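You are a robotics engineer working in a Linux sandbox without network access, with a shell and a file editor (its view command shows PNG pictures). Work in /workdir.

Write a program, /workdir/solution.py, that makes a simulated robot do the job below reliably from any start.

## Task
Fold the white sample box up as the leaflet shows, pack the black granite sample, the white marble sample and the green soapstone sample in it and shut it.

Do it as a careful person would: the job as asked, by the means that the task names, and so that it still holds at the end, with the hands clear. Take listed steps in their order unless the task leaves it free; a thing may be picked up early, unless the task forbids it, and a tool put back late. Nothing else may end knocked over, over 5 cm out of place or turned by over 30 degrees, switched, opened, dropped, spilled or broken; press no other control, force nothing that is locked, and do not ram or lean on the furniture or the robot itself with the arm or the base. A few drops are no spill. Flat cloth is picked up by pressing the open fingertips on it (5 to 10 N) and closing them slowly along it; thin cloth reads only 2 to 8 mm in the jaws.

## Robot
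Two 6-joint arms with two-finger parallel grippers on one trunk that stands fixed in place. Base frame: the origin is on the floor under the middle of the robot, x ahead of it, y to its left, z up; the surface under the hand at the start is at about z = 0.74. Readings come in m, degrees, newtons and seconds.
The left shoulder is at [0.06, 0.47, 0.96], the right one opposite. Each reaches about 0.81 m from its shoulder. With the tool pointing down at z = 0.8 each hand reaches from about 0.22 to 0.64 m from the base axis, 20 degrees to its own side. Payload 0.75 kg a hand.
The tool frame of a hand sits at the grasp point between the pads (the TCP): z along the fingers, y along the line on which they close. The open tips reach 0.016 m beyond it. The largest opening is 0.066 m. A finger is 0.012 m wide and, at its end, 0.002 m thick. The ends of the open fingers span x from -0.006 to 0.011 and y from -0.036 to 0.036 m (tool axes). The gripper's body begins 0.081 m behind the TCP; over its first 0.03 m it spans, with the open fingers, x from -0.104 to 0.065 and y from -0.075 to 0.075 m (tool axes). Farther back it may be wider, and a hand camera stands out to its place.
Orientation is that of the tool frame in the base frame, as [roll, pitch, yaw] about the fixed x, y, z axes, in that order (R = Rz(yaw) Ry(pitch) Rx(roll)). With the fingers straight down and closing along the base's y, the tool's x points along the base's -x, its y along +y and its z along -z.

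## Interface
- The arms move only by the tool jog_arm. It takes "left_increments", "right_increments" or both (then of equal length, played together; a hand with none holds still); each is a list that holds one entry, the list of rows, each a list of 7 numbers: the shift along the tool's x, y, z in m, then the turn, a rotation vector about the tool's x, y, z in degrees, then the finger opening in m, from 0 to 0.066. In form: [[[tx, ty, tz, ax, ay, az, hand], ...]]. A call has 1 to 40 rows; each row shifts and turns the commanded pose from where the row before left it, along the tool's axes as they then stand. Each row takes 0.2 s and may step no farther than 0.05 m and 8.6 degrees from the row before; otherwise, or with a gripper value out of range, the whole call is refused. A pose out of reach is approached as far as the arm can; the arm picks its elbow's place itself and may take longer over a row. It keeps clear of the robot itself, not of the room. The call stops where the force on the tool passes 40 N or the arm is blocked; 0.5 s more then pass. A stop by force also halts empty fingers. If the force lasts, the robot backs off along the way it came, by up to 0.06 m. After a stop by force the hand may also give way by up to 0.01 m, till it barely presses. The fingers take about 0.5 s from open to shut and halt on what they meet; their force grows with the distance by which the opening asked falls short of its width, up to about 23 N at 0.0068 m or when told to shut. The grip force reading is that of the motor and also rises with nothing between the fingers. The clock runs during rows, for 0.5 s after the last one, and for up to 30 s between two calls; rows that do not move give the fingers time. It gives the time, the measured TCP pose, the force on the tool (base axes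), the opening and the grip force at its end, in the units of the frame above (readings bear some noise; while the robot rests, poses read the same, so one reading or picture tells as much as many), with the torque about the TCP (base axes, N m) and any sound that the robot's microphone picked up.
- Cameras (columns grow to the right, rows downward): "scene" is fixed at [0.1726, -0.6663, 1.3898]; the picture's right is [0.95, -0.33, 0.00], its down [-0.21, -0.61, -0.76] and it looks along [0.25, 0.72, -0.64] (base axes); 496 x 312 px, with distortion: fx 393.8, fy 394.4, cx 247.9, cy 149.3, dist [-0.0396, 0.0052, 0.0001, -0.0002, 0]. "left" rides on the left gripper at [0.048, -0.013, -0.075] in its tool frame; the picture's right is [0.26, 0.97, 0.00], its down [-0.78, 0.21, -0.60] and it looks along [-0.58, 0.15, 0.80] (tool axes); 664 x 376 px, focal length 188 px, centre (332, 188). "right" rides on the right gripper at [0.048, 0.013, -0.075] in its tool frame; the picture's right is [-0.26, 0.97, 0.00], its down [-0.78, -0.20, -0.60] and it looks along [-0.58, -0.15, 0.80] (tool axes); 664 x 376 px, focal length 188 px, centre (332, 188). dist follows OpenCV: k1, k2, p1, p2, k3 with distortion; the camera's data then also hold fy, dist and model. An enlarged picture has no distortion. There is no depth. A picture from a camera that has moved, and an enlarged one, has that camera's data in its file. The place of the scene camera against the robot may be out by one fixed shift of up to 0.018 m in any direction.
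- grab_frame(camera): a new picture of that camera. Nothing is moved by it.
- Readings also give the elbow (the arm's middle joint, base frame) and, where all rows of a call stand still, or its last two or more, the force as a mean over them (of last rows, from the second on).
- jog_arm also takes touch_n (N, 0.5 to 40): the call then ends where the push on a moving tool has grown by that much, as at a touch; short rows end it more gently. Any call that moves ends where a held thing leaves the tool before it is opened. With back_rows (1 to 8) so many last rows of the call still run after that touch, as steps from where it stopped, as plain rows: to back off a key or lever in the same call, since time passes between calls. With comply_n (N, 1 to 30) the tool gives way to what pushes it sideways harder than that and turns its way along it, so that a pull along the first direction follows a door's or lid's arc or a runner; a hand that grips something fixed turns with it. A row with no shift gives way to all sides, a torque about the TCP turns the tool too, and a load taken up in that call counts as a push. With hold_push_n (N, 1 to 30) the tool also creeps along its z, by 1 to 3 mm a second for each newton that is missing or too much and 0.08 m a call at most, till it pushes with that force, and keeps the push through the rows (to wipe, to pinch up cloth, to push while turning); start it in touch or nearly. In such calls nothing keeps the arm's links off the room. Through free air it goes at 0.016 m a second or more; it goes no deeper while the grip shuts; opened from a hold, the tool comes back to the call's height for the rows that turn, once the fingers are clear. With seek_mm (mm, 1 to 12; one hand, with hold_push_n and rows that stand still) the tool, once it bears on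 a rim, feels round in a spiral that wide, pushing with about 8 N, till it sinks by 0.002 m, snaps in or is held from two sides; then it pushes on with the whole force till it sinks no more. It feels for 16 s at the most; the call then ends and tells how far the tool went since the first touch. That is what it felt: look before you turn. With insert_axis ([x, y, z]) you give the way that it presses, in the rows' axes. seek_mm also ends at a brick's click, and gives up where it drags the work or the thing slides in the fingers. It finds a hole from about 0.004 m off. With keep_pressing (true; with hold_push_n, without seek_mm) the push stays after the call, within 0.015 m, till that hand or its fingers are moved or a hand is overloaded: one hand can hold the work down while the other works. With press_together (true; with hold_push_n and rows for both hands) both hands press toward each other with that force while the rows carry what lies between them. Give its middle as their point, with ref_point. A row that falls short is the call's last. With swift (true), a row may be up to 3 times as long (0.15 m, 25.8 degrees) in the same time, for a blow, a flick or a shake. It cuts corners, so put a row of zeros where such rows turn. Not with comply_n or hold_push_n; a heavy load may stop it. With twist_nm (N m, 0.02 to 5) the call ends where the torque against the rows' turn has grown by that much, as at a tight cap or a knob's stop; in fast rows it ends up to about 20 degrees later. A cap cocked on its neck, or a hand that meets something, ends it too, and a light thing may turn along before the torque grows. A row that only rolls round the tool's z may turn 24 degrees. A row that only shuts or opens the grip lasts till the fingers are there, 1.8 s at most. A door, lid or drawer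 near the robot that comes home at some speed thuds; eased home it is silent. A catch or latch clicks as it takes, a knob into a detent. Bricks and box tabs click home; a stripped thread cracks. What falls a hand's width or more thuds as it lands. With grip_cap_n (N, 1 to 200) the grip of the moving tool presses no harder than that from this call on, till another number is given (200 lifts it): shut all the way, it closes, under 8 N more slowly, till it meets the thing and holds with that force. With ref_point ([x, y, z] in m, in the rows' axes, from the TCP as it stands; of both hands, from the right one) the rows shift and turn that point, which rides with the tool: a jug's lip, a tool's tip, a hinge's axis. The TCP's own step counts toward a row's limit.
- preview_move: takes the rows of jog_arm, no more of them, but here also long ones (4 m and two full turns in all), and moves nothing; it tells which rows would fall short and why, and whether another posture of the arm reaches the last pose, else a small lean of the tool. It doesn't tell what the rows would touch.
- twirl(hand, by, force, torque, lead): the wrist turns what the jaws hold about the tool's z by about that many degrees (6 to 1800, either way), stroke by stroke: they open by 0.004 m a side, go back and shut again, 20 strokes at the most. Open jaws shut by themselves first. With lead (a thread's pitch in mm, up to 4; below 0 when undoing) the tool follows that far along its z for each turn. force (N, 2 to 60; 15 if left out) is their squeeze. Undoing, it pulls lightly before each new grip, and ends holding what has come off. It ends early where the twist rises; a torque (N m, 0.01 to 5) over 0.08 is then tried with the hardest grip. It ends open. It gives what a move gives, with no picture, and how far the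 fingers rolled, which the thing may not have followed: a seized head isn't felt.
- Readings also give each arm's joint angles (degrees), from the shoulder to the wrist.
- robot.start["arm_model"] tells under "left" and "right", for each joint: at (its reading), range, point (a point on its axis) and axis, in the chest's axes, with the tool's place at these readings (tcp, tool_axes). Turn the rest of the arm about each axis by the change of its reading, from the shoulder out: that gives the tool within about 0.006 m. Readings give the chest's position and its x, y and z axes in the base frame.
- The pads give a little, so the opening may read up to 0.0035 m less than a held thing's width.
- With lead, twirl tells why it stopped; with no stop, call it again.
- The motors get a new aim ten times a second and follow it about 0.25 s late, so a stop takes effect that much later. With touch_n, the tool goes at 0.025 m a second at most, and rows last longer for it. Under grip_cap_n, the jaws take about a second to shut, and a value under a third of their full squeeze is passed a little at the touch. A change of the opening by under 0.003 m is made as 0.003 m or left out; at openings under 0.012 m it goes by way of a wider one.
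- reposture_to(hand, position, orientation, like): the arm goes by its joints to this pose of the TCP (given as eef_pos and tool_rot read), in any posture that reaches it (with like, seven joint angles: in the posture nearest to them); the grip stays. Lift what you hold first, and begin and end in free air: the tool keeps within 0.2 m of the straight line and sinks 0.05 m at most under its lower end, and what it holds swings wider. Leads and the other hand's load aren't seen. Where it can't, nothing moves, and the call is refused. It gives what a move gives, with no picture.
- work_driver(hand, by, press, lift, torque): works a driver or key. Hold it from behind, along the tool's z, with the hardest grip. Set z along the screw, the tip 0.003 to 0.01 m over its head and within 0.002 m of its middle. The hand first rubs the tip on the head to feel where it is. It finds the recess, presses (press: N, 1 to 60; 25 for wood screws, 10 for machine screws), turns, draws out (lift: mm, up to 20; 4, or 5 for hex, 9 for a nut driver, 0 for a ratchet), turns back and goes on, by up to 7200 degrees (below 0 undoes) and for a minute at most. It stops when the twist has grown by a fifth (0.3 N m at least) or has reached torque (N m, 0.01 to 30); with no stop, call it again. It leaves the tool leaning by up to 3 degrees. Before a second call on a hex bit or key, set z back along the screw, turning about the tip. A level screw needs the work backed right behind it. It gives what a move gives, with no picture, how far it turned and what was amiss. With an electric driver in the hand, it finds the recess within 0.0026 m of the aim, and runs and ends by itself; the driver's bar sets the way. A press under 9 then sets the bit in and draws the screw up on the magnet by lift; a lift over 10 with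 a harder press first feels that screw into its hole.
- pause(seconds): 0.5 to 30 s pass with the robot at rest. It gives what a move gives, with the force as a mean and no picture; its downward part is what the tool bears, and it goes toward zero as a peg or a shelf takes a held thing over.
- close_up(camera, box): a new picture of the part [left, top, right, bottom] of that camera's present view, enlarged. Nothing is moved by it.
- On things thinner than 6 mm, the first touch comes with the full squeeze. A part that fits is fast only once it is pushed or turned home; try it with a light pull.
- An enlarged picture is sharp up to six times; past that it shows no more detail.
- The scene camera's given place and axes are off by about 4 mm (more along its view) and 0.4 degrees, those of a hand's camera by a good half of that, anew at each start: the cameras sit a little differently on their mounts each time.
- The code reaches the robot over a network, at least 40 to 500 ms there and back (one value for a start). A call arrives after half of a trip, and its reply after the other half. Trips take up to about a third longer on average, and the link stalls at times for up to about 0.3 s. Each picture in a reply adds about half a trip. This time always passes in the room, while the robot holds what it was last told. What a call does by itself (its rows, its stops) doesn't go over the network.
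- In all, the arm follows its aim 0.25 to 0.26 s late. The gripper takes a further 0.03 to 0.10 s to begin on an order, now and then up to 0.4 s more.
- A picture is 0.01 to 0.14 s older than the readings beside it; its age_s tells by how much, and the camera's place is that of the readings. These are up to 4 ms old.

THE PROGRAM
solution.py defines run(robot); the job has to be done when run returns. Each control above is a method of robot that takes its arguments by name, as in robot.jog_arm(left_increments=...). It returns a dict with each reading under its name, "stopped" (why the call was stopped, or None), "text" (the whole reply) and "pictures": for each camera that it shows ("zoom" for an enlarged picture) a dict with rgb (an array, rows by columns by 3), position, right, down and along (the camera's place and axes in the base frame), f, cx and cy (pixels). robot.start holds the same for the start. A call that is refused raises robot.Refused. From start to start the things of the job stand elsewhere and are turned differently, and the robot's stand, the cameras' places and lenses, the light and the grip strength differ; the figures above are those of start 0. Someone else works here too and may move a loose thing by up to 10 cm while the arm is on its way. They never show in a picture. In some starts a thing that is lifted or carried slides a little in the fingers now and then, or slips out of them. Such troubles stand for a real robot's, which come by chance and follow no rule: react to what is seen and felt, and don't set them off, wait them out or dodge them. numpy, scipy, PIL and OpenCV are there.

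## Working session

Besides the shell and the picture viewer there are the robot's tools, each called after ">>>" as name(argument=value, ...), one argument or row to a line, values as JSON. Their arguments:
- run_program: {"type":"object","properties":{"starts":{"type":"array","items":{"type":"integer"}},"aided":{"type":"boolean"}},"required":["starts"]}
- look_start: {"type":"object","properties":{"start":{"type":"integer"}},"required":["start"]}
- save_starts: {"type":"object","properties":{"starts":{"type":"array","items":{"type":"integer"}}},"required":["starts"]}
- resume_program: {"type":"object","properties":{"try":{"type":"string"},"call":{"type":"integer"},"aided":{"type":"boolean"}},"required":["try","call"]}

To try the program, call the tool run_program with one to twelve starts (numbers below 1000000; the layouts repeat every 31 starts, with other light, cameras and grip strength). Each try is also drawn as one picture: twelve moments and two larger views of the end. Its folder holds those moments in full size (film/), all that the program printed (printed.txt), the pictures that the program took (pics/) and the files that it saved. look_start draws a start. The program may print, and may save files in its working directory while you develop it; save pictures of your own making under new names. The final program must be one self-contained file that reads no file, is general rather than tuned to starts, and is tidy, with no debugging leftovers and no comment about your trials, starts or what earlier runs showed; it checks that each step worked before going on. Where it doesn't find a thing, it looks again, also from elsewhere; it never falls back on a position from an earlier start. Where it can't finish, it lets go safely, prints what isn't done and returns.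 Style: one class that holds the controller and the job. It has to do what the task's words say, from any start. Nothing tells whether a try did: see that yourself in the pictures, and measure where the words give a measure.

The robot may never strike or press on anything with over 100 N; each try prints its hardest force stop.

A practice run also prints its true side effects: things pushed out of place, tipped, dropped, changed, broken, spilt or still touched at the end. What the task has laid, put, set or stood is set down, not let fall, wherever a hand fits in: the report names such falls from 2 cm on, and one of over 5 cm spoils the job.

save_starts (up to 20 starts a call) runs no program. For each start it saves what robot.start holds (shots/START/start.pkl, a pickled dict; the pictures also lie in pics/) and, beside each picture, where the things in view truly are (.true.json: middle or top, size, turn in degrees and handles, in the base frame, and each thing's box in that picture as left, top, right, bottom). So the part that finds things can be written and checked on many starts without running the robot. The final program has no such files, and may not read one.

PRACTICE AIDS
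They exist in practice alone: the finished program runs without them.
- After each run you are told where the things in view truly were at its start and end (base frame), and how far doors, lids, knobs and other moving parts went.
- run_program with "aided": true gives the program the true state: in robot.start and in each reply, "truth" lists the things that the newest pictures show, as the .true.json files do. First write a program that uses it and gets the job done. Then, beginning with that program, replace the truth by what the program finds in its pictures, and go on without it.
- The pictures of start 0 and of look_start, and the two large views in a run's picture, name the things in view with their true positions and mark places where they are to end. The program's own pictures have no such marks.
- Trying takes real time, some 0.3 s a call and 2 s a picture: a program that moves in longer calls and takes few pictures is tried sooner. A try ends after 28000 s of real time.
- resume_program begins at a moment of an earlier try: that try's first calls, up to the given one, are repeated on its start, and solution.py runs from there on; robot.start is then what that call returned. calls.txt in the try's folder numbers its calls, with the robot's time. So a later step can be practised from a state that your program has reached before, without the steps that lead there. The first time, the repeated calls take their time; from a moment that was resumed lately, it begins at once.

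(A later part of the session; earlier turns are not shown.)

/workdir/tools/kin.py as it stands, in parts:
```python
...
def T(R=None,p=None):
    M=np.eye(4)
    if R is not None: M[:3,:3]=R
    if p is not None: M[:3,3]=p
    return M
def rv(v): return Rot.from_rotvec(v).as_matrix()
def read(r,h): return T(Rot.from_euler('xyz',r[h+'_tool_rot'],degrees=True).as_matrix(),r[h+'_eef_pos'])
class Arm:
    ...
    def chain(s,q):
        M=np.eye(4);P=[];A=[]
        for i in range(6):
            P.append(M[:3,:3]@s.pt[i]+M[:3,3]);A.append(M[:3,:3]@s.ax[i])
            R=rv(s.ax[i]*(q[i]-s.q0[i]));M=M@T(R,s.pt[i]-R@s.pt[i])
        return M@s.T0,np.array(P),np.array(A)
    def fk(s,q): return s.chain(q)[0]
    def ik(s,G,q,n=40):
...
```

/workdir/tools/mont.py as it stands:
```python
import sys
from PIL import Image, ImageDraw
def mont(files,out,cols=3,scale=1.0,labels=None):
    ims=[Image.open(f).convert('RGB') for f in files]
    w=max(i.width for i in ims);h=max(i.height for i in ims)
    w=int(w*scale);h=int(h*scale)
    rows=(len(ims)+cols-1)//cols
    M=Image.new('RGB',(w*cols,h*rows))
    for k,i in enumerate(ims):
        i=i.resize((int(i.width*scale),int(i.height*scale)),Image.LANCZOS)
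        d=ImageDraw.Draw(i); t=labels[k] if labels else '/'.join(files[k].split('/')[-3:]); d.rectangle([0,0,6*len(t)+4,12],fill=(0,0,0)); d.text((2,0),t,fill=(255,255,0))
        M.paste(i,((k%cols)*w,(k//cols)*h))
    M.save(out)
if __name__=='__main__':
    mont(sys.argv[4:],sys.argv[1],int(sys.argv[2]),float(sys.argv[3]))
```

```bash
cd /workdir; d=$(ls -d runs/* | tail -1); ls $d; python3 - <<E
import sys,pickle;sys.path.insert(0,'tools')
from kin import *
np.set_printoptions(precision=1,suppress=True,linewidth=200)
st,log=pickle.load(open('$d/log.pkl','rb'))
print(log[0]['r'].keys());print(log[0]['r2'].keys())
for L in log[:12]+log[22:30]:
    h=L['h'];M=read(L['r'],h);G=L['G'];arm=Arm(st['arm_model'][h]);q=np.radians(L['r'][h+'_joint angles'])[J];F=arm.fk(q)
    print(h[0],(M[:3,3]-G[:3,3])*1000,np.degrees(Rot.from_matrix(M[:3,:3]@G[:3,:3].T).as_rotvec()),'dq',np.degrees(q-arm.ik(G,q)[0]),'fk',(F[:3,3]-M[:3,3])*1000,L['r'][h+'_wrist_force'])
E
python3 tools/mont.py view/a.png 3 0.8 $(ls $d/pics/0*_left.png | sed -n 2,10p)
```

```text
calls.txt
film
film.png
log.pkl
pics
printed.txt
solution.py
dict_keys(['stopped', 'text', 't', 'left_eef_pos', 'left_tool_rot', 'left_wrist_force', 'left_moment', 'left_finger_gap', 'left_grip_force', 'left_joint angles', 'left_elbow', 'right_eef_pos', 'right_tool_rot', 'right_wrist_force', 'right_moment', 'right_finger_gap', 'right_grip_force', 'right_joint angles', 'right_elbow', "left joints allow a turn about the tool's z of", 'chest position', 'chest axes', 'pictures'])
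dict_keys(['stopped', 'text', 'taken', 'pictures'])
l [ 2.1  2.6 -0.8] [ 0.7 -0.4 -0.3] dq [-0.1  0.2 -0.2 -0.8  0.3 -0.1] fk [-0.1  0.3 -0.3] [-10.3, 13.2, 1.2]
l [ 0.3 -0.1 -8.8] [0.8 0.4 0.2] dq [ 0.2  1.3 -0.4 -0.4 -0.1  0.5] fk [-0.5 -0.  -0.4] [8.3, -7.1, -3.9]
l [2.3 2.4 0.8] [ 0.5 -0.4 -0. ] dq [-0.2 -0.1 -0.1 -0.6  0.2 -0. ] fk [ 0.5 -0.1  0.4] [-7.2, 11.3, 0.5]
l [-2.5  1.7 -7.9] [1.1 1.  0.2] dq [ 0.2  0.8  0.2 -0.5  0.2  0.7] fk [ 0.3 -0.1  0. ] [-1.8, -0.1, -3.5]
l [2.  2.2 0.8] [ 0.3 -0.3  0.6] dq [-0.2 -0.   0.  -0.5  0.2  0.6] fk [ 0.3  0.7 -0.4] [-6.2, 7.1, 1.8]
l [ -0.2  -0.4 -11.2] [ 0.9  0.5 -0.6] dq [ 0.2  1.5 -0.8 -0.5  0.3 -0.2] fk [-0.3  0.1  0.3] [14.5, -10.6, -2.3]
l [  0.4  -0.8 -11.6] [ 1.1  0.5 -0. ] dq [ 0.2  1.6 -0.9 -0.7  0.2  0.5] fk [-0.  -0.1 -0.1] [13.4, -10.9, -1.8]
l [1.9 2.3 1.3] [ 0.3 -0.1  0. ] dq [-0.2 -0.1 -0.1 -0.4  0.4  0. ] fk [-0.  -0.1  0.2] [-5.2, 6.6, 0.9]
l [ 1.5  1.8 -0.4] [ 0.8 -0.2  0.3] dq [ 0.   0.1 -0.4 -0.8  0.3  0.8] fk [-0.1 -0.5  0.6] [-11.4, 9.9, 2.2]
l [  1.2   2.3 -10.3] [1.3 0.7 0.3] dq [-0.2  1.5 -0.9 -0.4  0.8  0.5] fk [ 0.1 -0.1 -0.2] [6.4, -11.0, -4.9]
l [ 2.1  1.  -7. ] [ 1.  -0.2 -0.3] dq [-0.1  1.1 -0.6 -1.   0.2  0.3] fk [0.4 0.2 0.1] [6.3, -7.8, -3.5]
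l [-1.7  1.5 -0.3] [ 0.6 -0.2  0. ] dq [ 0.2 -0.2  0.2 -0.8  0.2  0.6] fk [ 0.5 -0.1  0.4] [-7.9, 8.7, 0.6]
r [ 0.9 -2.3  1.9] [-0.2  0.   0.2] dq [-0.1 -0.5  0.6 -0.1 -0.1 -0.3] fk [-0.3 -0.1  0.2] [-3.8, -11.6, 0.2]
r [ 0.2  1.4 -3.2] [-0.2  0.  -0.2] dq [ 0.2  0.7 -0.4 -0.3  0.1  0.6] fk [-0.4  0.2  0.4] [5.1, 7.8, -2.9]
r [-1.8 -0.5  0.9] [-0.1 -0.2  0.5] dq [ 0.2 -0.6  0.7 -0.2 -0.3 -0.2] fk [-0.1  0.2  0.6] [-6.4, -10.8, -2.3]
r [-0.2 -1.7  2.4] [0.  0.  0.2] dq [-0.1 -0.5  0.3  0.1  0.1 -0.3] fk [-0.   0.2  0.2] [-6.8, -11.7, -1.7]
r [-1.   1.2 -3.4] [-0.3  0.4 -0.1] dq [ 0.1  0.6 -0.4  0.3  0.3  0.1] fk [0.1 0.  0.1] [4.9, 7.9, -2.6]
r [-0.4 -1.7  2. ] [-0.4  0.   0.4] dq [ 0.  -0.4  0.2  0.   0.3 -0.6] fk [-0.3  0.3  0.3] [-4.8, -13.7, -1.1]
r [-0.7 -0.7  2.1] [-0.7 -0.2 -0.1] dq [ 0.2  0.2 -0.8 -0.3  1.3  0.1] fk [ 0.   0.4 -0.1] [-6.7, -14.6, 2.4]
r [-0.3  1.6 -1.4] [-0.2  0.1  0.1] dq [ 0.3  0.4 -0.3 -0.4  0.   0.5] fk [0.3 0.1 0.1] [6.0, 7.3, -1.9]
```

View /workdir/view/a.png

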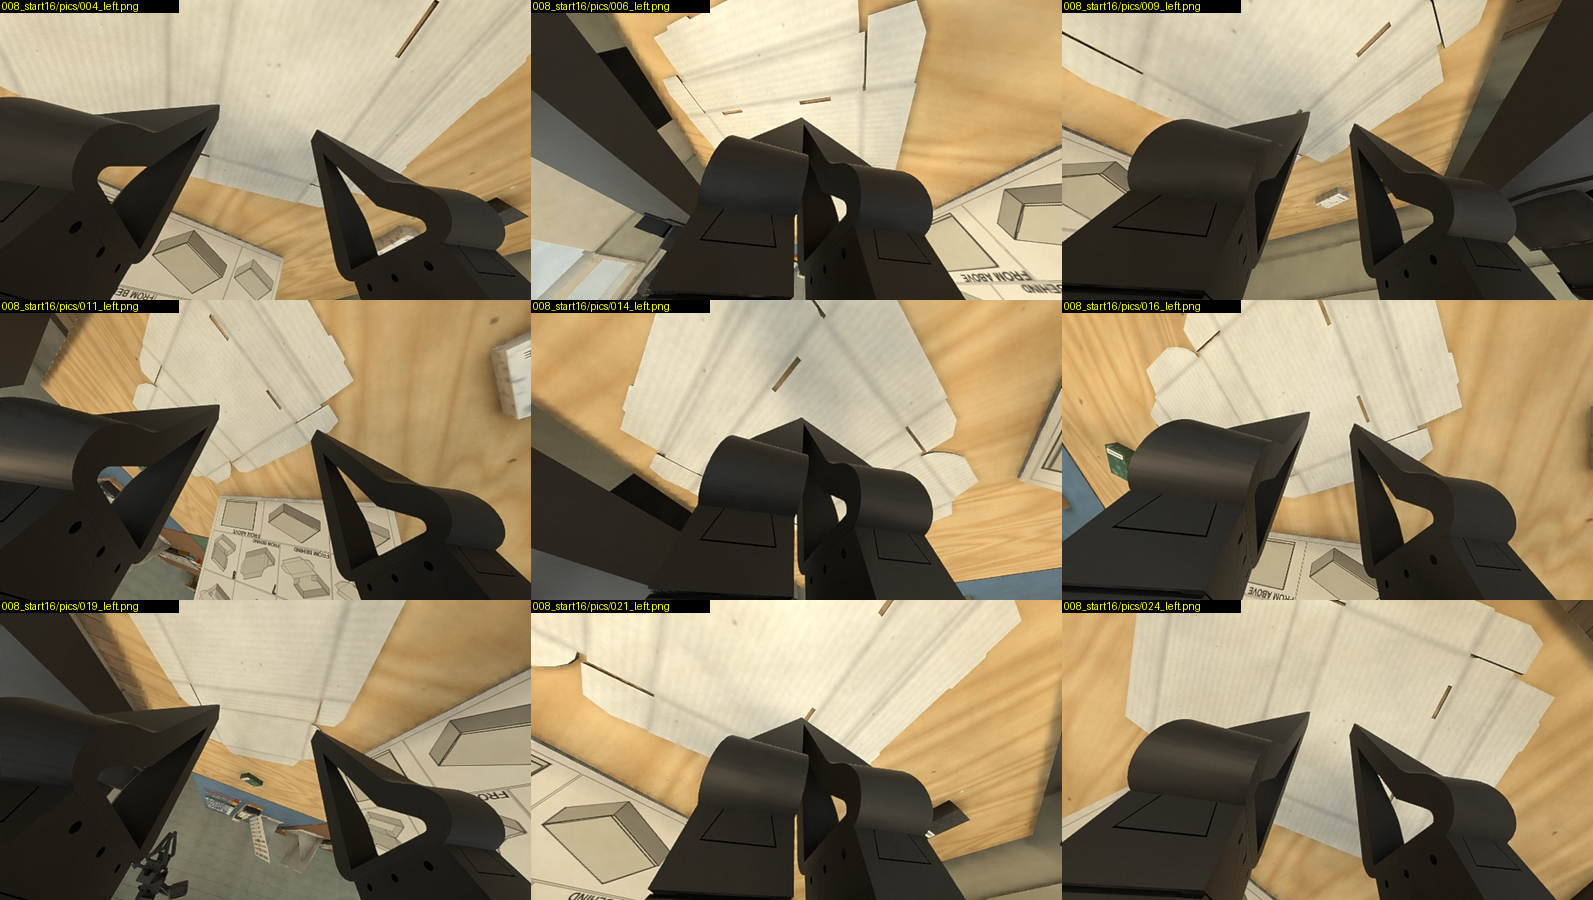

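```bash
cd /workdir; cat > tools/vis.py <<'E'
import numpy as np, cv2
from kin import *
TH=0.003
def _panels():
    def mir(p): return [(-x,y) for x,y in p]
    P={}
    def add(n,par,piv,ax,poly,hinged):
        P[n]=dict(par=par,piv=np.r_[np.array(piv)/1000,TH/2],ax=np.r_[ax,0.],poly=np.array(poly)/1000,hinged=hinged)
    add('base',None,(0,0),(1,0),[(-111.5,-71.5),(111.5,-71.5),(111.5,71.5),(-111.5,71.5)],(0,1,2,3))
    add('front','base',(0,-71.5),(-1,0),[(-111.5,-71.5),(111.5,-71.5),(113,-76),(113,-116.5),(-113,-116.5),(-113,-76)],(0,3))
    add('top','front',(0,-116.5),(-1,0),[(-108.6,-116.5),(108.6,-116.5),(108.6,-123.4),(-108.6,-123.4)],(0,2))
    h=[(108.6,-123.4),(106,-166.5),(79,-166.5),(77,-169.5),(46,-169.5),(44,-166.5)]
    add('inner','top',(0,-123.4),(-1,0),[(-108.6,-123.4)]+h+mir(h)[:0:-1],(0,))
    add('back','base',(0,71.5),(1,0),[(-111.5,71.5),(111.5,71.5),(111.5,116.6),(-111.5,116.6)],(0,2))
    add('lid','back',(0,116.6),(1,0),[(-107.3,116.6),(107.3,116.6),(107.3,249.8),(-107.3,249.8)],(0,1,2,3))
    add('flap','lid',(0,249.8),(1,0),[(-102.3,249.8),(102.3,249.8),(90.8,286.3),(-90.8,286.3)],(0,))
    for n,s in (('R',1),('L',-1)):
        f=(lambda p:p) if s>0 else mir
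        add('side'+n,'base',(111.5*s,0),(0,-s),f([(111.5,68.2),(111.5,-68.2),(156.6,-68.2),(156.6,68.2)]),(0,1,3))
        add('fear'+n,'side'+n,(0,-68.2),(-1,0),f([(114.9,-68.2),(154.8,-68.2),(154.8,-105.5),(144.8,-126),(114.9,-126)]),(0,))
        add('bear'+n,'side'+n,(0,68.2),(1,0),f([(114.9,68.2),(154.8,68.2),(154.8,100.5),(145,119.5),(114.9,119.5)]),(0,))
        add('wing'+n,'lid',(107.3*s,0),(0,-s),f([(107.3,242.7),(107.3,122.5),(114.5,124),(120.3,128),(127,135),(135,147),(143.7,163),(143.7,228)]),(0,))
    return P
PAN=_panels()
def samples(step=0.004):
    out=[]
    def edge(n,a,b,nrm,eid):
        L=np.linalg.norm(b-a);k=max(1,int(L/step))
        for t in (np.arange(k)+.5)/k: out.append((n,a+(b-a)*t,nrm,eid))
    for n,p in PAN.items():
        v=p['poly'];area=np.sum(v[:,0]*np.roll(v[:,1],-1)-v[:,1]*np.roll(v[:,0],-1))
        for i in range(len(v)):
            if i in p['hinged']: continue
            a,b=v[i],v[(i+1)%len(v)];d=(b-a)/np.linalg.norm(b-a)
            edge(n,a,b,np.sign(area)*np.array([d[1],-d[0]]),f'{n}{i}')
    for s in (1,-1):
        for y,ny in ((-.0627,-1),(-.0677,1)): edge('base',np.array([s*.0445,y]),np.array([s*.079,y]),np.array([0,ny]),f'slot{s}{ny}')
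        for x,nx in ((.0435,1),(.080,-1)): edge('base',np.array([s*x,-.064]),np.array([s*x,-.0664]),np.array([s*nx,0]),f'slotx{s}{nx}')
    return out
SM=samples()
SP=np.array([np.r_[s[1],TH] for s in SM]);SN=np.array([np.r_[s[2],0] for s in SM]);SID=np.array([s[3] for s in SM])
def camT(p): return T(Rot.from_matrix(np.array([p['right'],p['down'],p['along']]).T).as_matrix(),p['position'])
def proj(C,K,X):
    Y=(X-C[:3,3])@C[:3,:3];z=np.maximum(Y[:,2],1e-3)
    return np.c_[Y[:,0]/z*K[0]+K[1],Y[:,1]/z*K[0]+K[2]],Y[:,2]
def prep(rgb):
    f=rgb.astype('f4');g=cv2.GaussianBlur(f,(0,0),0.7)
    dark=(g.max(2)<0.3*np.percentile(g.max(2),90)).astype('u1')
    m=cv2.dilate(cv2.morphologyEx(dark,cv2.MORPH_OPEN,np.ones((7,7),'u1')),np.ones((7,7),'u1'))
    sat=(g[...,0]-g[...,2])/(g[...,0]+g[...,2]+10)
    return g[...,2],sat,m
def look(img,uv): return cv2.remap(img,uv[...,0].astype('f4'),uv[...,1].astype('f4'),cv2.INTER_LINEAR,borderMode=cv2.BORDER_REPLICATE)
def fit_flat(pic,C,half=-0.5):
    blue,sat,m=prep(pic['rgb']);K=(pic['f'],pic['cx']+half,pic['cy']+half);H,W=blue.shape;C=C.copy()
    outer=np.array([not(i.startswith('slot') or i[:-1] in('front','back') or i in('fearR4','fearL4','bearR4','bearL4')) for i in SID])
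    for rad in (40,30,20,14,10,6,4,3,3):
        uv,z=proj(C,K,SP);n=proj(C,K,SP+SN*1e-3)[0]-uv;t=proj(C,K,SP+np.cross(SN,[0,0,1])*1e-3)[0]-uv
        nn=np.c_[t[:,1],-t[:,0]];nn*=np.sign((nn*n).sum(1))[:,None]/(np.linalg.norm(nn,axis=1)[:,None]+1e-9)
        ok=(z>0.03)&(uv>3).all(1)&(uv[:,0]<W-4)&(uv[:,1]<H-4)
        if rad>8: ok&=outer
        i=np.flatnonzero(ok);st=1. if rad>8 else .5;s=np.arange(-rad-2,rad+2.01,st)
        G=uv[i,None]+nn[i,None]*s[None,:,None]
        if rad>8: pr=look(sat,G);d=(pr[:,4:]-pr[:,:-4])*300;s=s[2:-2];mk=look(m,G)[:,2:-2]
        else: pr=look(blue,G);d=(pr[:,:-2]-pr[:,2:]);s=s[1:-1];mk=look(m,G)[:,1:-1]
        d=d*(mk==0);k=np.clip((d*np.exp(-.5*(s/rad)**2)).argmax(1),1,len(s)-2);r=np.arange(len(i))
        a,b,c=d[r,k-1],d[r,k],d[r,k+1];good=(b>(25 if rad>8 else 8))&(a>0)&(c>0)&(b>=a)&(b>=c)
        off=s[k]+st*np.clip(.5*(a-c)/(a-2*b+c-1e-6),-1,1)
        i=i[good];tg=uv[i]+nn[i]*off[good,None];N=nn[i]
        for it in range(5):
            f=lambda x:((proj(C@T(rv(x[3:]),x[:3]),K,SP[i])[0]-tg)*N).sum(1)
            e=f(np.zeros(6));Jm=np.array([(f(d*1e-5)-e)/1e-5 for d in np.eye(6)]).T
            w=1/(1+(e/max(rad/4,.6))**2)
            Hs=Jm.T@(Jm*w[:,None]);x=-np.linalg.solve(Hs+np.diag([1e4]*3+[1e3]*3)*(rad/3)**2,Jm.T@(w*e));C=C@T(rv(x[3:]),x[:3])
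    return C,dict(i=i,e=e,tg=tg,N=N,H=Hs,nvis=ok.sum(),K=K)
def draw(pic,C,K,S=2):
    im=cv2.resize(pic['rgb'],None,fx=S,fy=S,interpolation=cv2.INTER_CUBIC)
    uv,z=proj(C,K,SP)
    for u in uv[z>0.02]:
        if abs(u).max()<2000: cv2.circle(im,tuple(((u+.5)*S-.5).round().astype(int)),1,(255,0,0),-1)
    return im
E
cat > tools/a1.py <<'E'
import sys,pickle;sys.path.insert(0,'tools')
from vis import *
from PIL import Image
np.set_printoptions(precision=1,suppress=True,linewidth=200)
d=sys.argv[1]
st,log=pickle.load(open(d+'/log.pkl','rb'))
b=[t for t in st['truth'] if t['name']=='white sample box'][0]
B=T(rv([0,0,np.radians(b['yaw'])]),b['centre'][:2]+[0.74])
out=[];ims=[]
for k,L in enumerate(log):
    h=L['h'];pic=L['r2']['pictures'][h];C0=camT(pic);M=read(L['r'],h)
    C,inf=fit_flat(pic,np.linalg.inv(B)@C0)
    X=np.linalg.inv(M)@C0
    Mt=B@C@np.linalg.inv(X)
    sd=np.sqrt(np.diag(np.linalg.inv(inf['H'])))
    print(k,h[0],(Mt[:3,3]-M[:3,3])*1000,np.degrees(Rot.from_matrix(Mt[:3,:3]@M[:3,:3].T).as_rotvec()),(abs(inf['e'])<1).sum(),inf['nvis'],'%.2f'%np.median(abs(inf['e'])),sd[:3]*1000,X[:3,3]*1000)
    out.append((C,inf));ims.append(draw(pic,C,inf['K'],1))
pickle.dump(out,open(d+'/fit.pkl','wb'))
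Image.fromarray(np.vstack([np.hstack(ims[i:i+3]) for i in (0,22)])).save('view/a.png')
E
python3 tools/a1.py runs/008_start16
```

```text
0 l [3.4 2.8 1.1] [1.5 0.3 0.2] 110 255 0.11 [0.6 0.6 0.7] [ 47.6 -12.3 -74.1]
1 l [0.1 4.2 2.3] [0.8 0.8 0.1] 196 458 0.14 [0.5 0.6 0.3] [ 47.9 -12.7 -73.9]
2 l [4.3 3.5 1.3] [1.7 0.1 0.4] 148 252 0.21 [0.7 0.5 0.4] [ 47.7 -13.1 -74.1]
3 l [-0.2  2.2  1.1] [0.9 0.8 0.1] 307 391 0.15 [0.7 0.5 0.4] [ 47.9 -12.2 -73.8]
4 l [1.7 5.9 1.2] [1.2 0.6 0.4] 220 414 0.18 [0.3 0.4 0.1] [ 48.1 -12.7 -74. ]
5 l [1.  2.2 2.1] [1.2 0.5 0.1] 205 366 0.22 [0.5 0.6 0.4] [ 47.7 -11.7 -73.9]
6 l [-1.   5.4  0.8] [0.8 0.6 0.1] 209 274 0.10 [1.3 0.7 0.9] [ 48.4 -12.5 -74. ]
7 l [3.2 3.3 1.3] [1.4 0.6 0.3] 109 220 0.16 [0.6 0.5 0.3] [ 47.4 -12.1 -73.4]
8 l [3.1 2.6 1. ] [1.4 0.4 0. ] 169 363 0.14 [0.5 0.5 0.1] [ 47.2 -12.5 -74.1]
9 l [ 2.5  4.1 -0.2] [1.4 0.3 0.2] 177 301 0.18 [0.3 0.3 0.1] [ 47.8 -11.9 -73.8]
10 l [4.  4.4 0.2] [1.7 0.4 0.5] 143 295 0.28 [0.4 0.4 0.2] [ 47.4 -12.  -73.8]
11 l [ 1.8  3.2 -0.1] [1.4 0.3 0.2] 163 297 0.10 [0.4 0.6 0.3] [ 47.8 -12.1 -73.5]
12 l [ 1.3  6.  -0.9] [1.2 0.5 0.2] 256 355 0.16 [0.5 0.3 0.2] [ 48.2 -13.4 -74. ]
13 l [ 5.4  3.9 -0.7] [ 1.5 -0.4  0.7] 251 399 0.13 [0.4 0.3 0.2] [ 48.5 -12.4 -74.1]
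14 l [ 5.   3.2 -0.2] [1.8 0.2 0.6] 240 318 0.13 [1.1 0.8 0.3] [ 47.4 -12.  -74. ]
15 l [ 0.6  5.2 -0.4] [1.2 0.3 0.4] 318 477 0.13 [0.9 0.5 0.2] [ 47.9 -13.2 -73.7]
16 l [3.  3.3 1.6] [1.4 0.3 0.3] 123 271 0.14 [0.5 0.9 0.4] [ 48.  -12.7 -73.8]
17 l [ 3.4  5.9 -0.4] [1.2 0.  0.5] 171 261 0.11 [1.3 0.5 0.4] [ 48.1 -13.  -74.2]
18 l [3.8 4.2 0.6] [ 1.3 -0.2  0.6] 235 335 0.13 [0.9 0.8 0.2] [ 47.8 -12.9 -73.7]
19 l [0.9 5.  0.3] [1.  0.8 0.2] 196 374 0.20 [0.5 0.6 0.2] [ 48.  -13.  -73.8]
20 l [0.1 4.8 1. ] [0.8 1.  0. ] 261 428 0.15 [0.4 0.6 0.2] [ 48.2 -12.9 -73.8]
21 l [ 3.3  5.3 -0.8] [1.3 0.  0.6] 210 261 0.11 [1.1 0.6 0.7] [ 48.  -13.2 -73.8]
22 r [  5.1 -11.3  -6.4] [-0.1  2.2 -0.7] 189 279 0.12 [1.1 0.6 0.6] [ 47.7  13.4 -74.5]
23 r [ 8.5 -8.2 -6.4] [-0.4  1.7 -1.2] 226 439 0.18 [0.4 0.4 0.2] [ 47.1  13.2 -74.9]
24 r [ 3.6 -7.7 -5. ] [ 0.3  2.4 -0.5] 211 324 0.19 [0.9 0.8 0.4] [ 47.5  13.4 -74.5]
25 r [ 3.1 -8.9 -5.5] [ 0.3  2.4 -0.3] 185 262 0.12 [1.5 0.9 0.7] [ 47.8  13.8 -74.6]
26 r [ 7.1 -3.2 -5.6] [-0.1  1.3 -1.2] 140 391 0.24 [0.7 0.3 0.3] [ 47.3  12.  -74.3]
27 r [10.6 -5.5 -5.9] [-0.4  2.  -0.5] 236 283 0.16 [0.9 0.8 0.4] [ 47.   12.4 -74.3]
28 r [10.1 -4.8 -5.4] [-0.4  1.7 -0.6] 216 277 0.19 [0.4 0.4 0.1] [ 46.9  12.3 -74.3]
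29 r [ 7.6 -1.2 -4.5] [ 0.2  1.6 -0.8] 272 449 0.14 [0.5 0.8 0.3] [ 46.9  12.7 -74.5]
30 r [ 4.8 -7.1 -4.6] [0.5 2.3 0.2] 246 353 0.23 [0.5 0.5 0.2] [ 47.4  13.5 -75. ]
31 r [  3.  -10.7  -4.8] [ 0.5  2.3 -0.3] 170 224 0.18 [0.6 0.3 0.3] [ 48.   13.9 -75. ]
32 r [ 4.6 -7.4 -7.4] [ 0.3  2.  -0.6] 209 333 0.15 [1.  0.9 0.4] [ 47.2  13.5 -74.6]
33 r [ 2.7 -8.4 -5.9] [ 0.5  2.1 -0.5] 163 261 0.15 [1.1 0.8 0.6] [ 47.3  13.5 -74.8]
34 r [ 7.6 -1.9 -5. ] [ 0.3  1.8 -0.1] 268 286 0.15 [1.2 0.7 0.4] [ 47.   12.  -74.6]
35 r [ 3.5 -9.5 -5.8] [ 0.5  2.2 -0.5] 162 313 0.18 [0.8 0.7 0.4] [ 47.3  13.5 -74.5]
36 r [ 5.9 -5.1 -6. ] [ 0.2  1.9 -0.4] 249 402 0.12 [0.8 0.6 0.2] [ 47.   12.7 -74.6]
37 r [ 7.5 -4.3 -5.3] [0.  2.1 0. ] 269 347 0.13 [1.  0.7 0.2] [ 46.2  11.9 -74.6]
38 r [ 4.7 -8.4 -4.2] [ 0.4  2.4 -0.2] 162 326 0.26 [0.5 0.5 0.1] [ 47.5  13.9 -74.7]
39 r [ 5.  -2.5 -4.2] [ 0.9  1.8 -0.2] 180 304 0.12 [0.8 0.7 0.4] [ 47.1  13.  -74.4]
40 r [  4.3 -10.3  -6.3] [ 0.1  2.2 -0.6] 189 252 0.12 [1.1 0.6 0.6] [ 47.8  13.2 -74.5]
41 r [ 6.3 -1.1 -5.4] [ 0.1  1.9 -0.1] 216 389 0.15 [0.9 1.2 0.6] [ 46.9  12.2 -74.5]
42 r [ 6.4 -8.  -7.9] [ 0.1  1.8 -0.9] 214 337 0.14 [1.2 0.7 0.5] [ 47.6  13.1 -74.3]
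43 r [12.2 -6.9 -4.5] [-0.4  1.4 -1.5] 192 296 0.14 [1.1 0.5 0.4] [ 47.3  12.9 -74.2]
```

View /workdir/view/a.png

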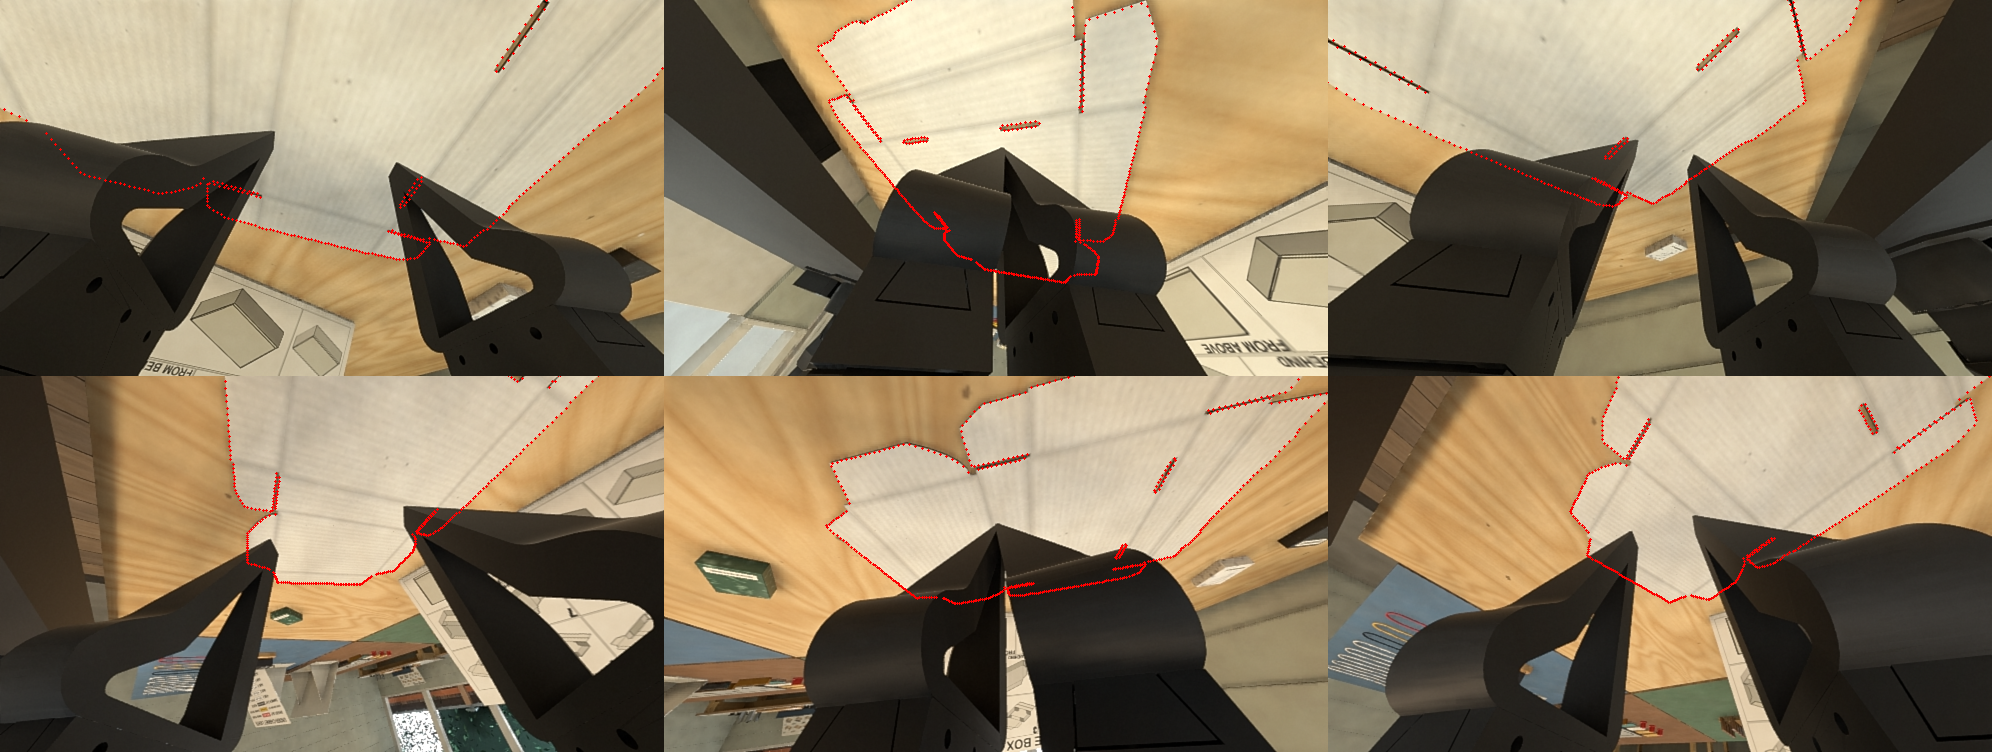

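```bash
cd /workdir; cat > tools/a2.py <<'E'
import sys,pickle;sys.path.insert(0,'tools')
from vis import *
from scipy.optimize import least_squares
np.set_printoptions(precision=2,suppress=True,linewidth=200)
XS={}
for h in ('left','right'):
    A=[]
    for s in range(31):
        st=pickle.load(open(f'shots/{s}/start.pkl','rb'));X=np.linalg.inv(read(st,h))@camT(st['pictures'][h])
        A.append(np.r_[X[:3,3]*1000,np.degrees(Rot.from_matrix(X[:3,:3]).as_rotvec())])
    A=np.array(A);print(h,A.mean(0),A.std(0))
d=sys.argv[1]
st,log=pickle.load(open(d+'/log.pkl','rb'));fits=pickle.load(open(d+'/fit.pkl','rb'))
b=[t for t in st['truth'] if t['name']=='white sample box'][0]
B=T(rv([0,0,np.radians(b['yaw'])]),b['centre'][:2]+[0.74])
for h in ('left','right'):
    arm=Arm(st['arm_model'][h]);X=np.linalg.inv(arm.T0)@camT(st['pictures'][h]);print(X[:3,3]*1000)
    D=[]
    for L,(C,inf) in zip(log,fits):
        if L['h']!=h: continue
        M=camT(L['r2']['pictures'][h])@np.linalg.inv(X)
        q,_=arm.ik(M,np.radians(L['r'][h+'_joint angles'])[J]);qc,_=arm.ik(L['G'],q)
        F,P,A=arm.chain(q)
        com=[(P[1]+P[2])/2,(P[2]+P[4])/2,P[4],F[:3,3]-F[:3,2]*0.11];ms=[1.3,1.1,.6,.9];first=[1,2,3,5]
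        tau=np.array([sum(m*np.cross(c-P[j],[0,0,-9.8])@A[j] for c,m,f in zip(com,ms,first) if f>=j) for j in range(6)])
        D.append((q,qc,tau,C,inf['H']))
    def model(x,q,qc,tau): return arm.fk(q+x[:6]+x[12:18]*tau+x[18:24]*np.tanh((qc-q-np.median([d[1]-d[0] for d in D],0))/0.002))@X@T(rv(x[9:12]),x[6:9])
    for name,pri in (('offs',[.05]*6+[1e-7]*6+[1e-7]*12),('offs+cam',[.05]*6+[.003]*3+[.005]*3+[1e-7]*12),('+sag',[.05]*6+[.003]*3+[.005]*3+[.01]*6+[1e-7]*6),('+lash',[.05]*6+[.003]*3+[.005]*3+[.01]*12)):
        pri=np.array(pri)
        def res(y,raw=False):
            x=y*pri;o=[]
            for q,qc,tau,C,H in D:
                E=np.linalg.inv(B@C)@model(x,q,qc,tau);e=np.r_[E[:3,3],Rot.from_matrix(E[:3,:3]).as_rotvec()]
                if raw:
                    E=model(x,q,qc,tau)@np.linalg.inv(X);F=B@C@np.linalg.inv(X);o.append(np.r_[(E-F)[:3,3]*1000,np.degrees(e[3:])])
                else: o.append(e/np.r_[[.0005]*3,[.002]*3])
            return np.array(o) if raw else np.r_[np.concatenate(o),y]
        r=least_squares(res,np.zeros(24));x=r.x*pri
        print(h,name,'rms',np.sqrt((res(r.x,True)**2).mean(0)),'\n  off',np.degrees(x[:6]),'cam',x[6:9]*1000,np.degrees(x[9:12]),'sag',np.degrees(x[12:18]),'lash',np.degrees(x[18:]))
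E
python3 tools/a2.py runs/008_start16
```

```text
left [ 47.74 -12.66 -73.75 -31.16 -24.    72.42] [0.2  0.23 0.25 0.05 0.06 0.06]
right [ 47.8   12.76 -74.77 -25.68 -33.37 100.78] [0.61 0.7  0.16 0.06 0.06 0.06]
[ 47.83 -12.28 -73.64]
left offs rms [1.19 1.4  1.07 0.25 0.22 0.22] 
  off [-0.32  0.36 -0.75 -0.54  1.6   0.26] cam [-0. -0. -0.] [-0. -0.  0.] sag [ 0. -0.  0. -0.  0.  0.] lash [-0.  0. -0. -0.  0. -0.]
left offs+cam rms [0.67 0.99 0.75 0.11 0.2  0.17] 
  off [-0.41  0.49 -0.78 -0.48  1.59  0.1 ] cam [-1.78  0.2  -1.26] [-0.25  0.02  0.03] sag [ 0. -0. -0. -0.  0.  0.] lash [-0. -0. -0. -0.  0. -0.]
left +sag rms [0.58 0.87 0.67 0.14 0.21 0.13] 
  off [-0.4   0.87 -1.54 -0.49  1.52  0.1 ] cam [-1.77  0.45 -1.58] [-0.24  0.03  0.04] sag [ 0.   -0.03  0.14 -0.41  0.42 -0.01] lash [-0. -0.  0.  0.  0. -0.]
left +lash rms [0.57 0.88 0.67 0.14 0.22 0.12] 
  off [-0.4   0.91 -1.67 -0.49  1.52  0.1 ] cam [-1.73  0.41 -1.56] [-0.23  0.04  0.05] sag [-0.   -0.03  0.16 -0.4   0.43 -0.01] lash [-0.    0.01  0.01 -0.02  0.03 -0.02]
[ 47.31  13.48 -74.84]
right offs rms [1.62 3.06 1.44 0.32 0.2  0.2 ] 
  off [-1.56  0.59 -0.17  2.04  0.42 -1.75] cam [-0.  0.  0.] [ 0. -0.  0.] sag [ 0. -0.  0. -0. -0.  0.] lash [ 0. -0. -0. -0.  0.  0.]
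right offs+cam rms [0.49 0.73 0.53 0.17 0.16 0.11] 
  off [-1.18  0.09 -0.01  1.85  0.63 -1.28] cam [-2.43  0.28  5.64] [ 0.35 -0.03 -0.02] sag [ 0. -0. -0. -0. -0. -0.] lash [-0. -0. -0.  0.  0. -0.]
right +sag rms [0.46 0.72 0.25 0.15 0.15 0.1 ] 
  off [-1.19  0.7  -0.68  1.89  0.51 -1.29] cam [-2.45  0.86  4.85] [ 0.36 -0.04 -0.03] sag [-0.   -0.04  0.12 -0.47 -0.21  0.  ] lash [-0. -0.  0.  0.  0.  0.]
right +lash rms [0.44 0.71 0.24 0.16 0.15 0.09] 
  off [-1.2   0.72 -0.78  1.89  0.5  -1.29] cam [-2.43  0.9   4.72] [ 0.37 -0.04 -0.02] sag [-0.   -0.04  0.14 -0.52 -0.23  0.  ] lash [-0.   -0.01  0.02  0.01  0.05  0.03]
```

```bash
cd /workdir; sed -e "s/M=camT(L\['r2'\]\['pictures'\]\[h\])@np.linalg.inv(X)/M=read(L['r'],h)/" -e "s/for s in range(31)/for s in range(2)/" tools/a2.py > tools/a3.py; python3 tools/a3.py runs/008_start16 | grep -A1 -E "cam rms|sag rms"; python3 - <<'E'
import sys,pickle;sys.path.insert(0,'tools')
from vis import *
np.set_printoptions(precision=2,suppress=True,linewidth=200)
st,log=pickle.load(open('runs/008_start16/log.pkl','rb'))
for h in ('left','right'):
    A=[];b=[];rs=[]
    for L in log:
        if L['h']!=h: continue
        M=read(L['r'],h);C=camT(L['r2']['pictures'][h]);A.append(np.c_[M[:3,:3],np.eye(3)]);b.append(C[:3,3]-M[:3,3]);rs.append(np.degrees(Rot.from_matrix(M[:3,:3].T@C[:3,:3]).as_rotvec()))
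    A=np.vstack(A);b=np.concatenate(b)*1000;x=np.linalg.lstsq(A,b,rcond=None)[0];print(x,(A@x-b).std(),np.mean(rs,0),np.std(rs,0))
E
python3 - <<'E'
from PIL import Image
import glob
fs=sorted(glob.glob('/workdir/runs/008_start16/pics/0*_left.png'))
ims=[Image.open(f).convert('RGB').crop((230,110,430,210)).resize((800,400),Image.BICUBIC).point(lambda v:255*(v/255)**.6) for f in (fs[1],fs[2],fs[3],fs[4])]
M=Image.new('RGB',(1600,800))
for k,i in enumerate(ims): M.paste(i,(k%2*800,k//2*400))
M.save('/workdir/view/a.png')
E
```

```text
left offs+cam rms [0.63 0.97 0.74 0.09 0.16 0.13] 
  off [-0.42  0.48 -0.64 -0.46  1.45  0.07] cam [-2.13  0.58 -1.85] [-0.25  0.05  0.06] sag [ 0. -0.  0. -0.  0. -0.] lash [-0. -0.  0.  0. -0. -0.]
left +sag rms [0.53 0.85 0.65 0.12 0.17 0.1 ] 
  off [-0.42  0.89 -1.3  -0.47  1.38  0.07] cam [-2.12  0.8  -2.14] [-0.24  0.06  0.06] sag [ 0.   -0.03  0.12 -0.34  0.45 -0.01] lash [-0. -0.  0.  0.  0. -0.]
--
right offs+cam rms [0.64 0.93 0.66 0.17 0.18 0.11] 
  off [-1.18  0.28 -0.22  1.81  0.64 -1.29] cam [-3.19  0.51  5.27] [ 0.38 -0.03 -0.  ] sag [ 0. -0. -0.  0. -0. -0.] lash [ 0. -0.  0.  0.  0.  0.]
right +sag rms [0.58 0.85 0.23 0.15 0.17 0.11] 
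  off [-1.19  1.03 -0.83  1.87  0.51 -1.3 ] cam [-3.26  1.16  4.37] [ 0.38 -0.05 -0.02] sag [ 0.   -0.05  0.11 -0.64 -0.11  0.  ] lash [-0. -0.  0.  0.  0.  0.]
[ 47.7  -12.65 -74.95  -0.07   0.28  -1.17] 0.19938671396054214 [-31.16 -24.01  72.45] [0.05 0.06 0.05]
[ 47.68  12.62 -75.16   0.57   0.77  -0.47] 0.1928898975501479 [-25.68 -33.4  100.79] [0.05 0.04 0.03]
```

View /workdir/view/a.png

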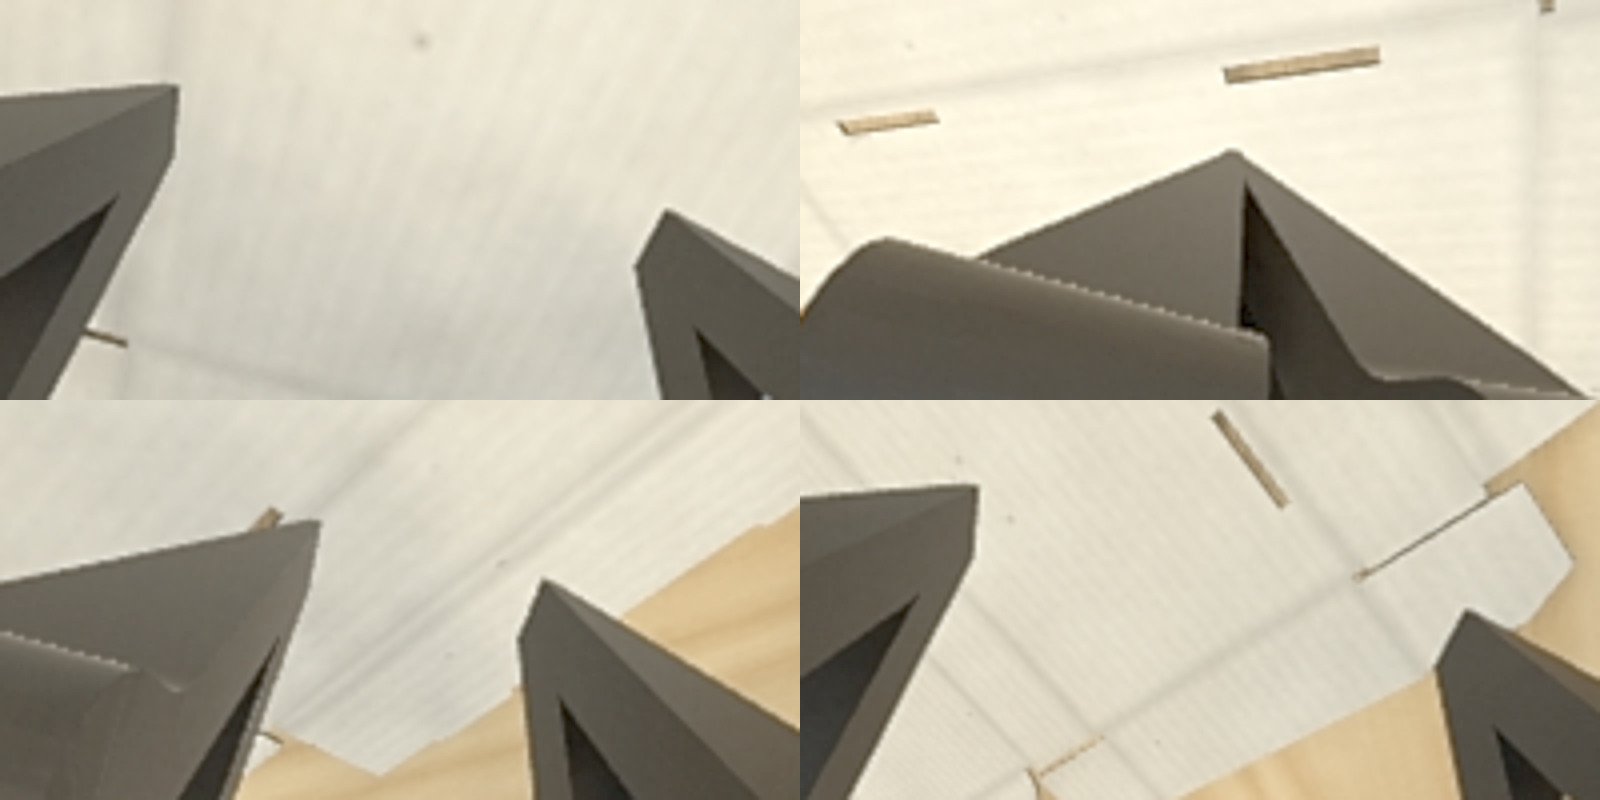

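```bash
cd /workdir; python3 - <<'E'
import sys,pickle;sys.path.insert(0,'tools')
from vis import *
np.set_printoptions(precision=2,suppress=True,linewidth=200)
st,log=pickle.load(open('runs/008_start16/log.pkl','rb'))
for h in ('left','right'):
    arm=Arm(st['arm_model'][h]);DQ=[];TA=[];MV=[];prev=arm.q0
    for L in log:
        if L['h']!=h: continue
        r=L['r'];M=read(r,h);q,_=arm.ik(M,np.radians(r[h+'_joint angles'])[J]);qc,_=arm.ik(L['G'],q)
        F,P,A=arm.chain(q);tau=np.cross(A,F[:3,3]-P)@r[h+'_wrist_force']+A@r[h+'_moment']
        mid=prev if len(DQ)==0 else None
        G0=L['G'].copy()
        if len(DQ):
            v=Rot.from_matrix(pg[:3,:3].T@G0[:3,:3]).as_rotvec();G0=T(pg[:3,:3]@rv(v*.9),pg[:3,3]*.1+.9*G0[:3,3])
        pg=L['G']
        DQ.append(qc-q);TA.append(tau);MV.append(qc-arm.ik(G0,qc)[0])
    DQ=np.array(DQ)[1:];TA=np.array(TA)[1:];MV=np.array(MV)[1:]
    for j in range(6):
        p=np.polyfit(DQ[:,j],TA[:,j],1)
        o=np.argsort(MV[:,j])
        print(h,j,'kp %.1f off %.2f res %.2f'%(p[0],p[1],np.std(np.polyval(p,DQ[:,j])-TA[:,j])))
        print('   mv',np.degrees(MV[o,j]).round(1));print('   dq',np.degrees(DQ[o,j]).round(1))
a=Arm(st['arm_model']['left']);print(np.linalg.norm(np.diff(np.vstack([a.pt,a.T0[:3,3]]),axis=0),axis=1))
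E
```

```text
left 0 kp -3.9 off -0.23 res 0.85
   mv [-3.  -2.8 -1.4 -1.3 -1.2 -1.  -0.7 -0.5 -0.4 -0.3 -0.   0.   0.   0.3  0.6  0.8  0.8  1.1  1.1  1.5  2.6]
   dq [ 0.  -0.2 -0.2 -0.1 -0.4 -0.2 -0.3 -0.2 -0.2 -0.2  0.   0.   0.2  0.2 -0.2  0.1  0.1  0.1  0.2  0.2 -0.1]
left 1 kp 24.2 off 0.91 res 0.61
   mv [-2.4 -1.6 -1.3 -1.1 -1.  -0.8 -0.6 -0.5 -0.1  0.   0.2  0.6  0.6  1.4  1.5  1.7  2.   3.3  3.3  4.7  6. ]
   dq [-1.  -1.6 -1.1 -1.5 -0.8 -1.2 -1.3 -1.2 -1.6 -0.  -0.7  0.2 -0.1 -0.1  0.1  0.1  0.1  0.1  0.1 -0.4 -0.7]
left 2 kp -267.2 off 1.88 res 2.43
   mv [-11.1  -9.5  -5.7  -4.6  -3.1  -2.4  -2.   -1.3  -1.   -0.9  -0.9   0.    0.1   0.4   1.2   1.5   1.6   1.8   2.2   2.6   3. ]
   dq [ 0.9  0.4 -0.  -0.1 -0.   0.3 -0.4  0.2 -0.2 -0.  -0.1 -0.   0.9  0.5  0.6  0.8  0.3  0.7  0.9  0.9  0.1]
left 3 kp -21.4 off 0.26 res 0.17
   mv [-3.  -2.7 -2.7 -1.6 -1.4 -0.8 -0.3 -0.   0.1  0.4  0.5  0.7  0.7  1.   1.4  1.5  1.7  2.2  2.3  3.7  4.2]
   dq [0.4 0.5 0.4 0.4 1.1 0.8 0.6 0.4 0.4 0.9 0.6 0.7 0.7 0.8 0.7 1.  0.4 0.8 0.5 0.6 0.6]
left 4 kp -108.1 off -0.21 res 2.36
   mv [-3.1 -2.2 -1.7 -1.5 -1.3 -1.2 -1.1 -0.9 -0.2  0.2  1.   1.8  1.9  2.   2.3  2.9  3.   3.6  6.1  6.8  7. ]
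   dq [-0.8 -0.4 -0.3 -0.6 -0.1  0.1 -0.1 -0.3 -0.2  0.  -0.3 -0.3 -0.1  0.1 -0.4 -0.  -0.2 -0.1 -0.2 -0.8 -0.6]
left 5 kp -10.2 off -0.05 res 0.06
   mv [-16.8 -13.6 -12.8 -11.   -8.7  -7.4  -6.9  -6.8  -3.2  -2.8  -1.5  -0.3  -0.2   3.6   3.8   7.1   7.6   9.6  10.3  12.3  15.4]
   dq [-1.  -0.5 -0.7 -1.  -0.7 -0.5 -0.6 -0.7 -0.6 -0.9 -0.7 -0.5 -0.4 -0.2  0.5 -0.3  0.3  0.2  0.3 -0.  -0. ]
right 0 kp -47.1 off -0.22 res 0.45
   mv [-3.4 -2.2 -1.5 -1.4 -1.2 -0.9 -0.8 -0.5 -0.4 -0.4 -0.3 -0.2 -0.1 -0.1  0.1  0.1  0.5  0.5  1.1  2.3  2.6]
   dq [-0.3  0.1 -0.2 -0.1 -0.2 -0.4 -0.2 -0.3 -0.3 -0.4 -0.3 -0.2 -0.3 -0.2  0.2  0.3  0.1  0.2  0.   0.   0.1]
right 1 kp 33.5 off 0.79 res 0.58
   mv [-3.8 -3.1 -1.4 -1.4 -0.5 -0.5 -0.4  0.1  0.2  0.7  1.3  1.5  1.5  1.8  1.9  2.   2.1  2.4  2.6  3.2  9.8]
   dq [-0.4 -0.8 -0.7 -0.6 -0.7 -1.  -1.1 -0.6  0.5 -0.5 -0.1  0.5  0.6  0.3  0.5  0.1  0.5  0.4  0.3  0.4 -0.8]
right 2 kp -68.0 off 1.06 res 3.00
   mv [-18.2  -6.3  -5.4  -5.3  -4.4  -4.2  -3.   -2.1  -1.9  -0.5  -0.3  -0.3  -0.1  -0.1   0.2   1.4   2.1   2.8   3.    3.1   3.4]
   dq [ 1.8 -0.2 -0.6 -0.4 -0.9 -0.2 -0.7  0.3 -0.7  0.7 -0.3 -0.3  0.   1.3  0.1  0.6  0.4  0.3  0.3  0.4  0.2]
right 3 kp -8.1 off 0.07 res 0.16
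   mv [-6.5 -3.3 -2.4 -2.3 -0.7 -0.6 -0.3 -0.1  0.7  0.7  0.8  0.9  0.9  1.   1.2  2.2  2.2  2.3  2.4  4.2  4.5]
   dq [-0.1 -0.3  0.1 -0.3 -0.1 -0.  -0.1 -0.   0.1 -0.   0.4  0.2 -0.2  0.2  0.2 -0.2  0.3  0.4 -0.1  0.4  0.3]
right 4 kp -108.3 off 0.50 res 2.13
   mv [-4.  -3.1 -2.7 -2.3 -1.8 -0.9 -0.5  0.1  0.2  0.9  0.9  1.1  1.9  2.   2.4  2.9  4.   4.3  4.5  4.7 10.6]
   dq [-0.3 -0.1  0.  -0.3 -0.3 -1.3 -1.1 -0.1  0.2  0.1  0.1  0.   0.2  0.3 -0.1  0.1 -0.3 -0.3  0.3  0.2 -1.2]
right 5 kp -9.1 off -0.03 res 0.04
   mv [-18.2 -13.5 -11.4  -8.7  -7.1  -6.3  -5.9  -5.9  -4.9  -3.7  -1.    0.7   2.2   2.9   4.1   5.6   7.9   8.1   9.3   9.8  18.7]
   dq [-0.1 -0.5 -0.6 -0.6 -0.2 -0.6 -0.4 -0.9 -0.2 -0.2 -0.2 -0.   0.4  0.2  0.3  0.5  0.   0.2  0.3  0.1  0.3]
[0.05 0.31 0.2  0.1  0.1  0.1 ]
```

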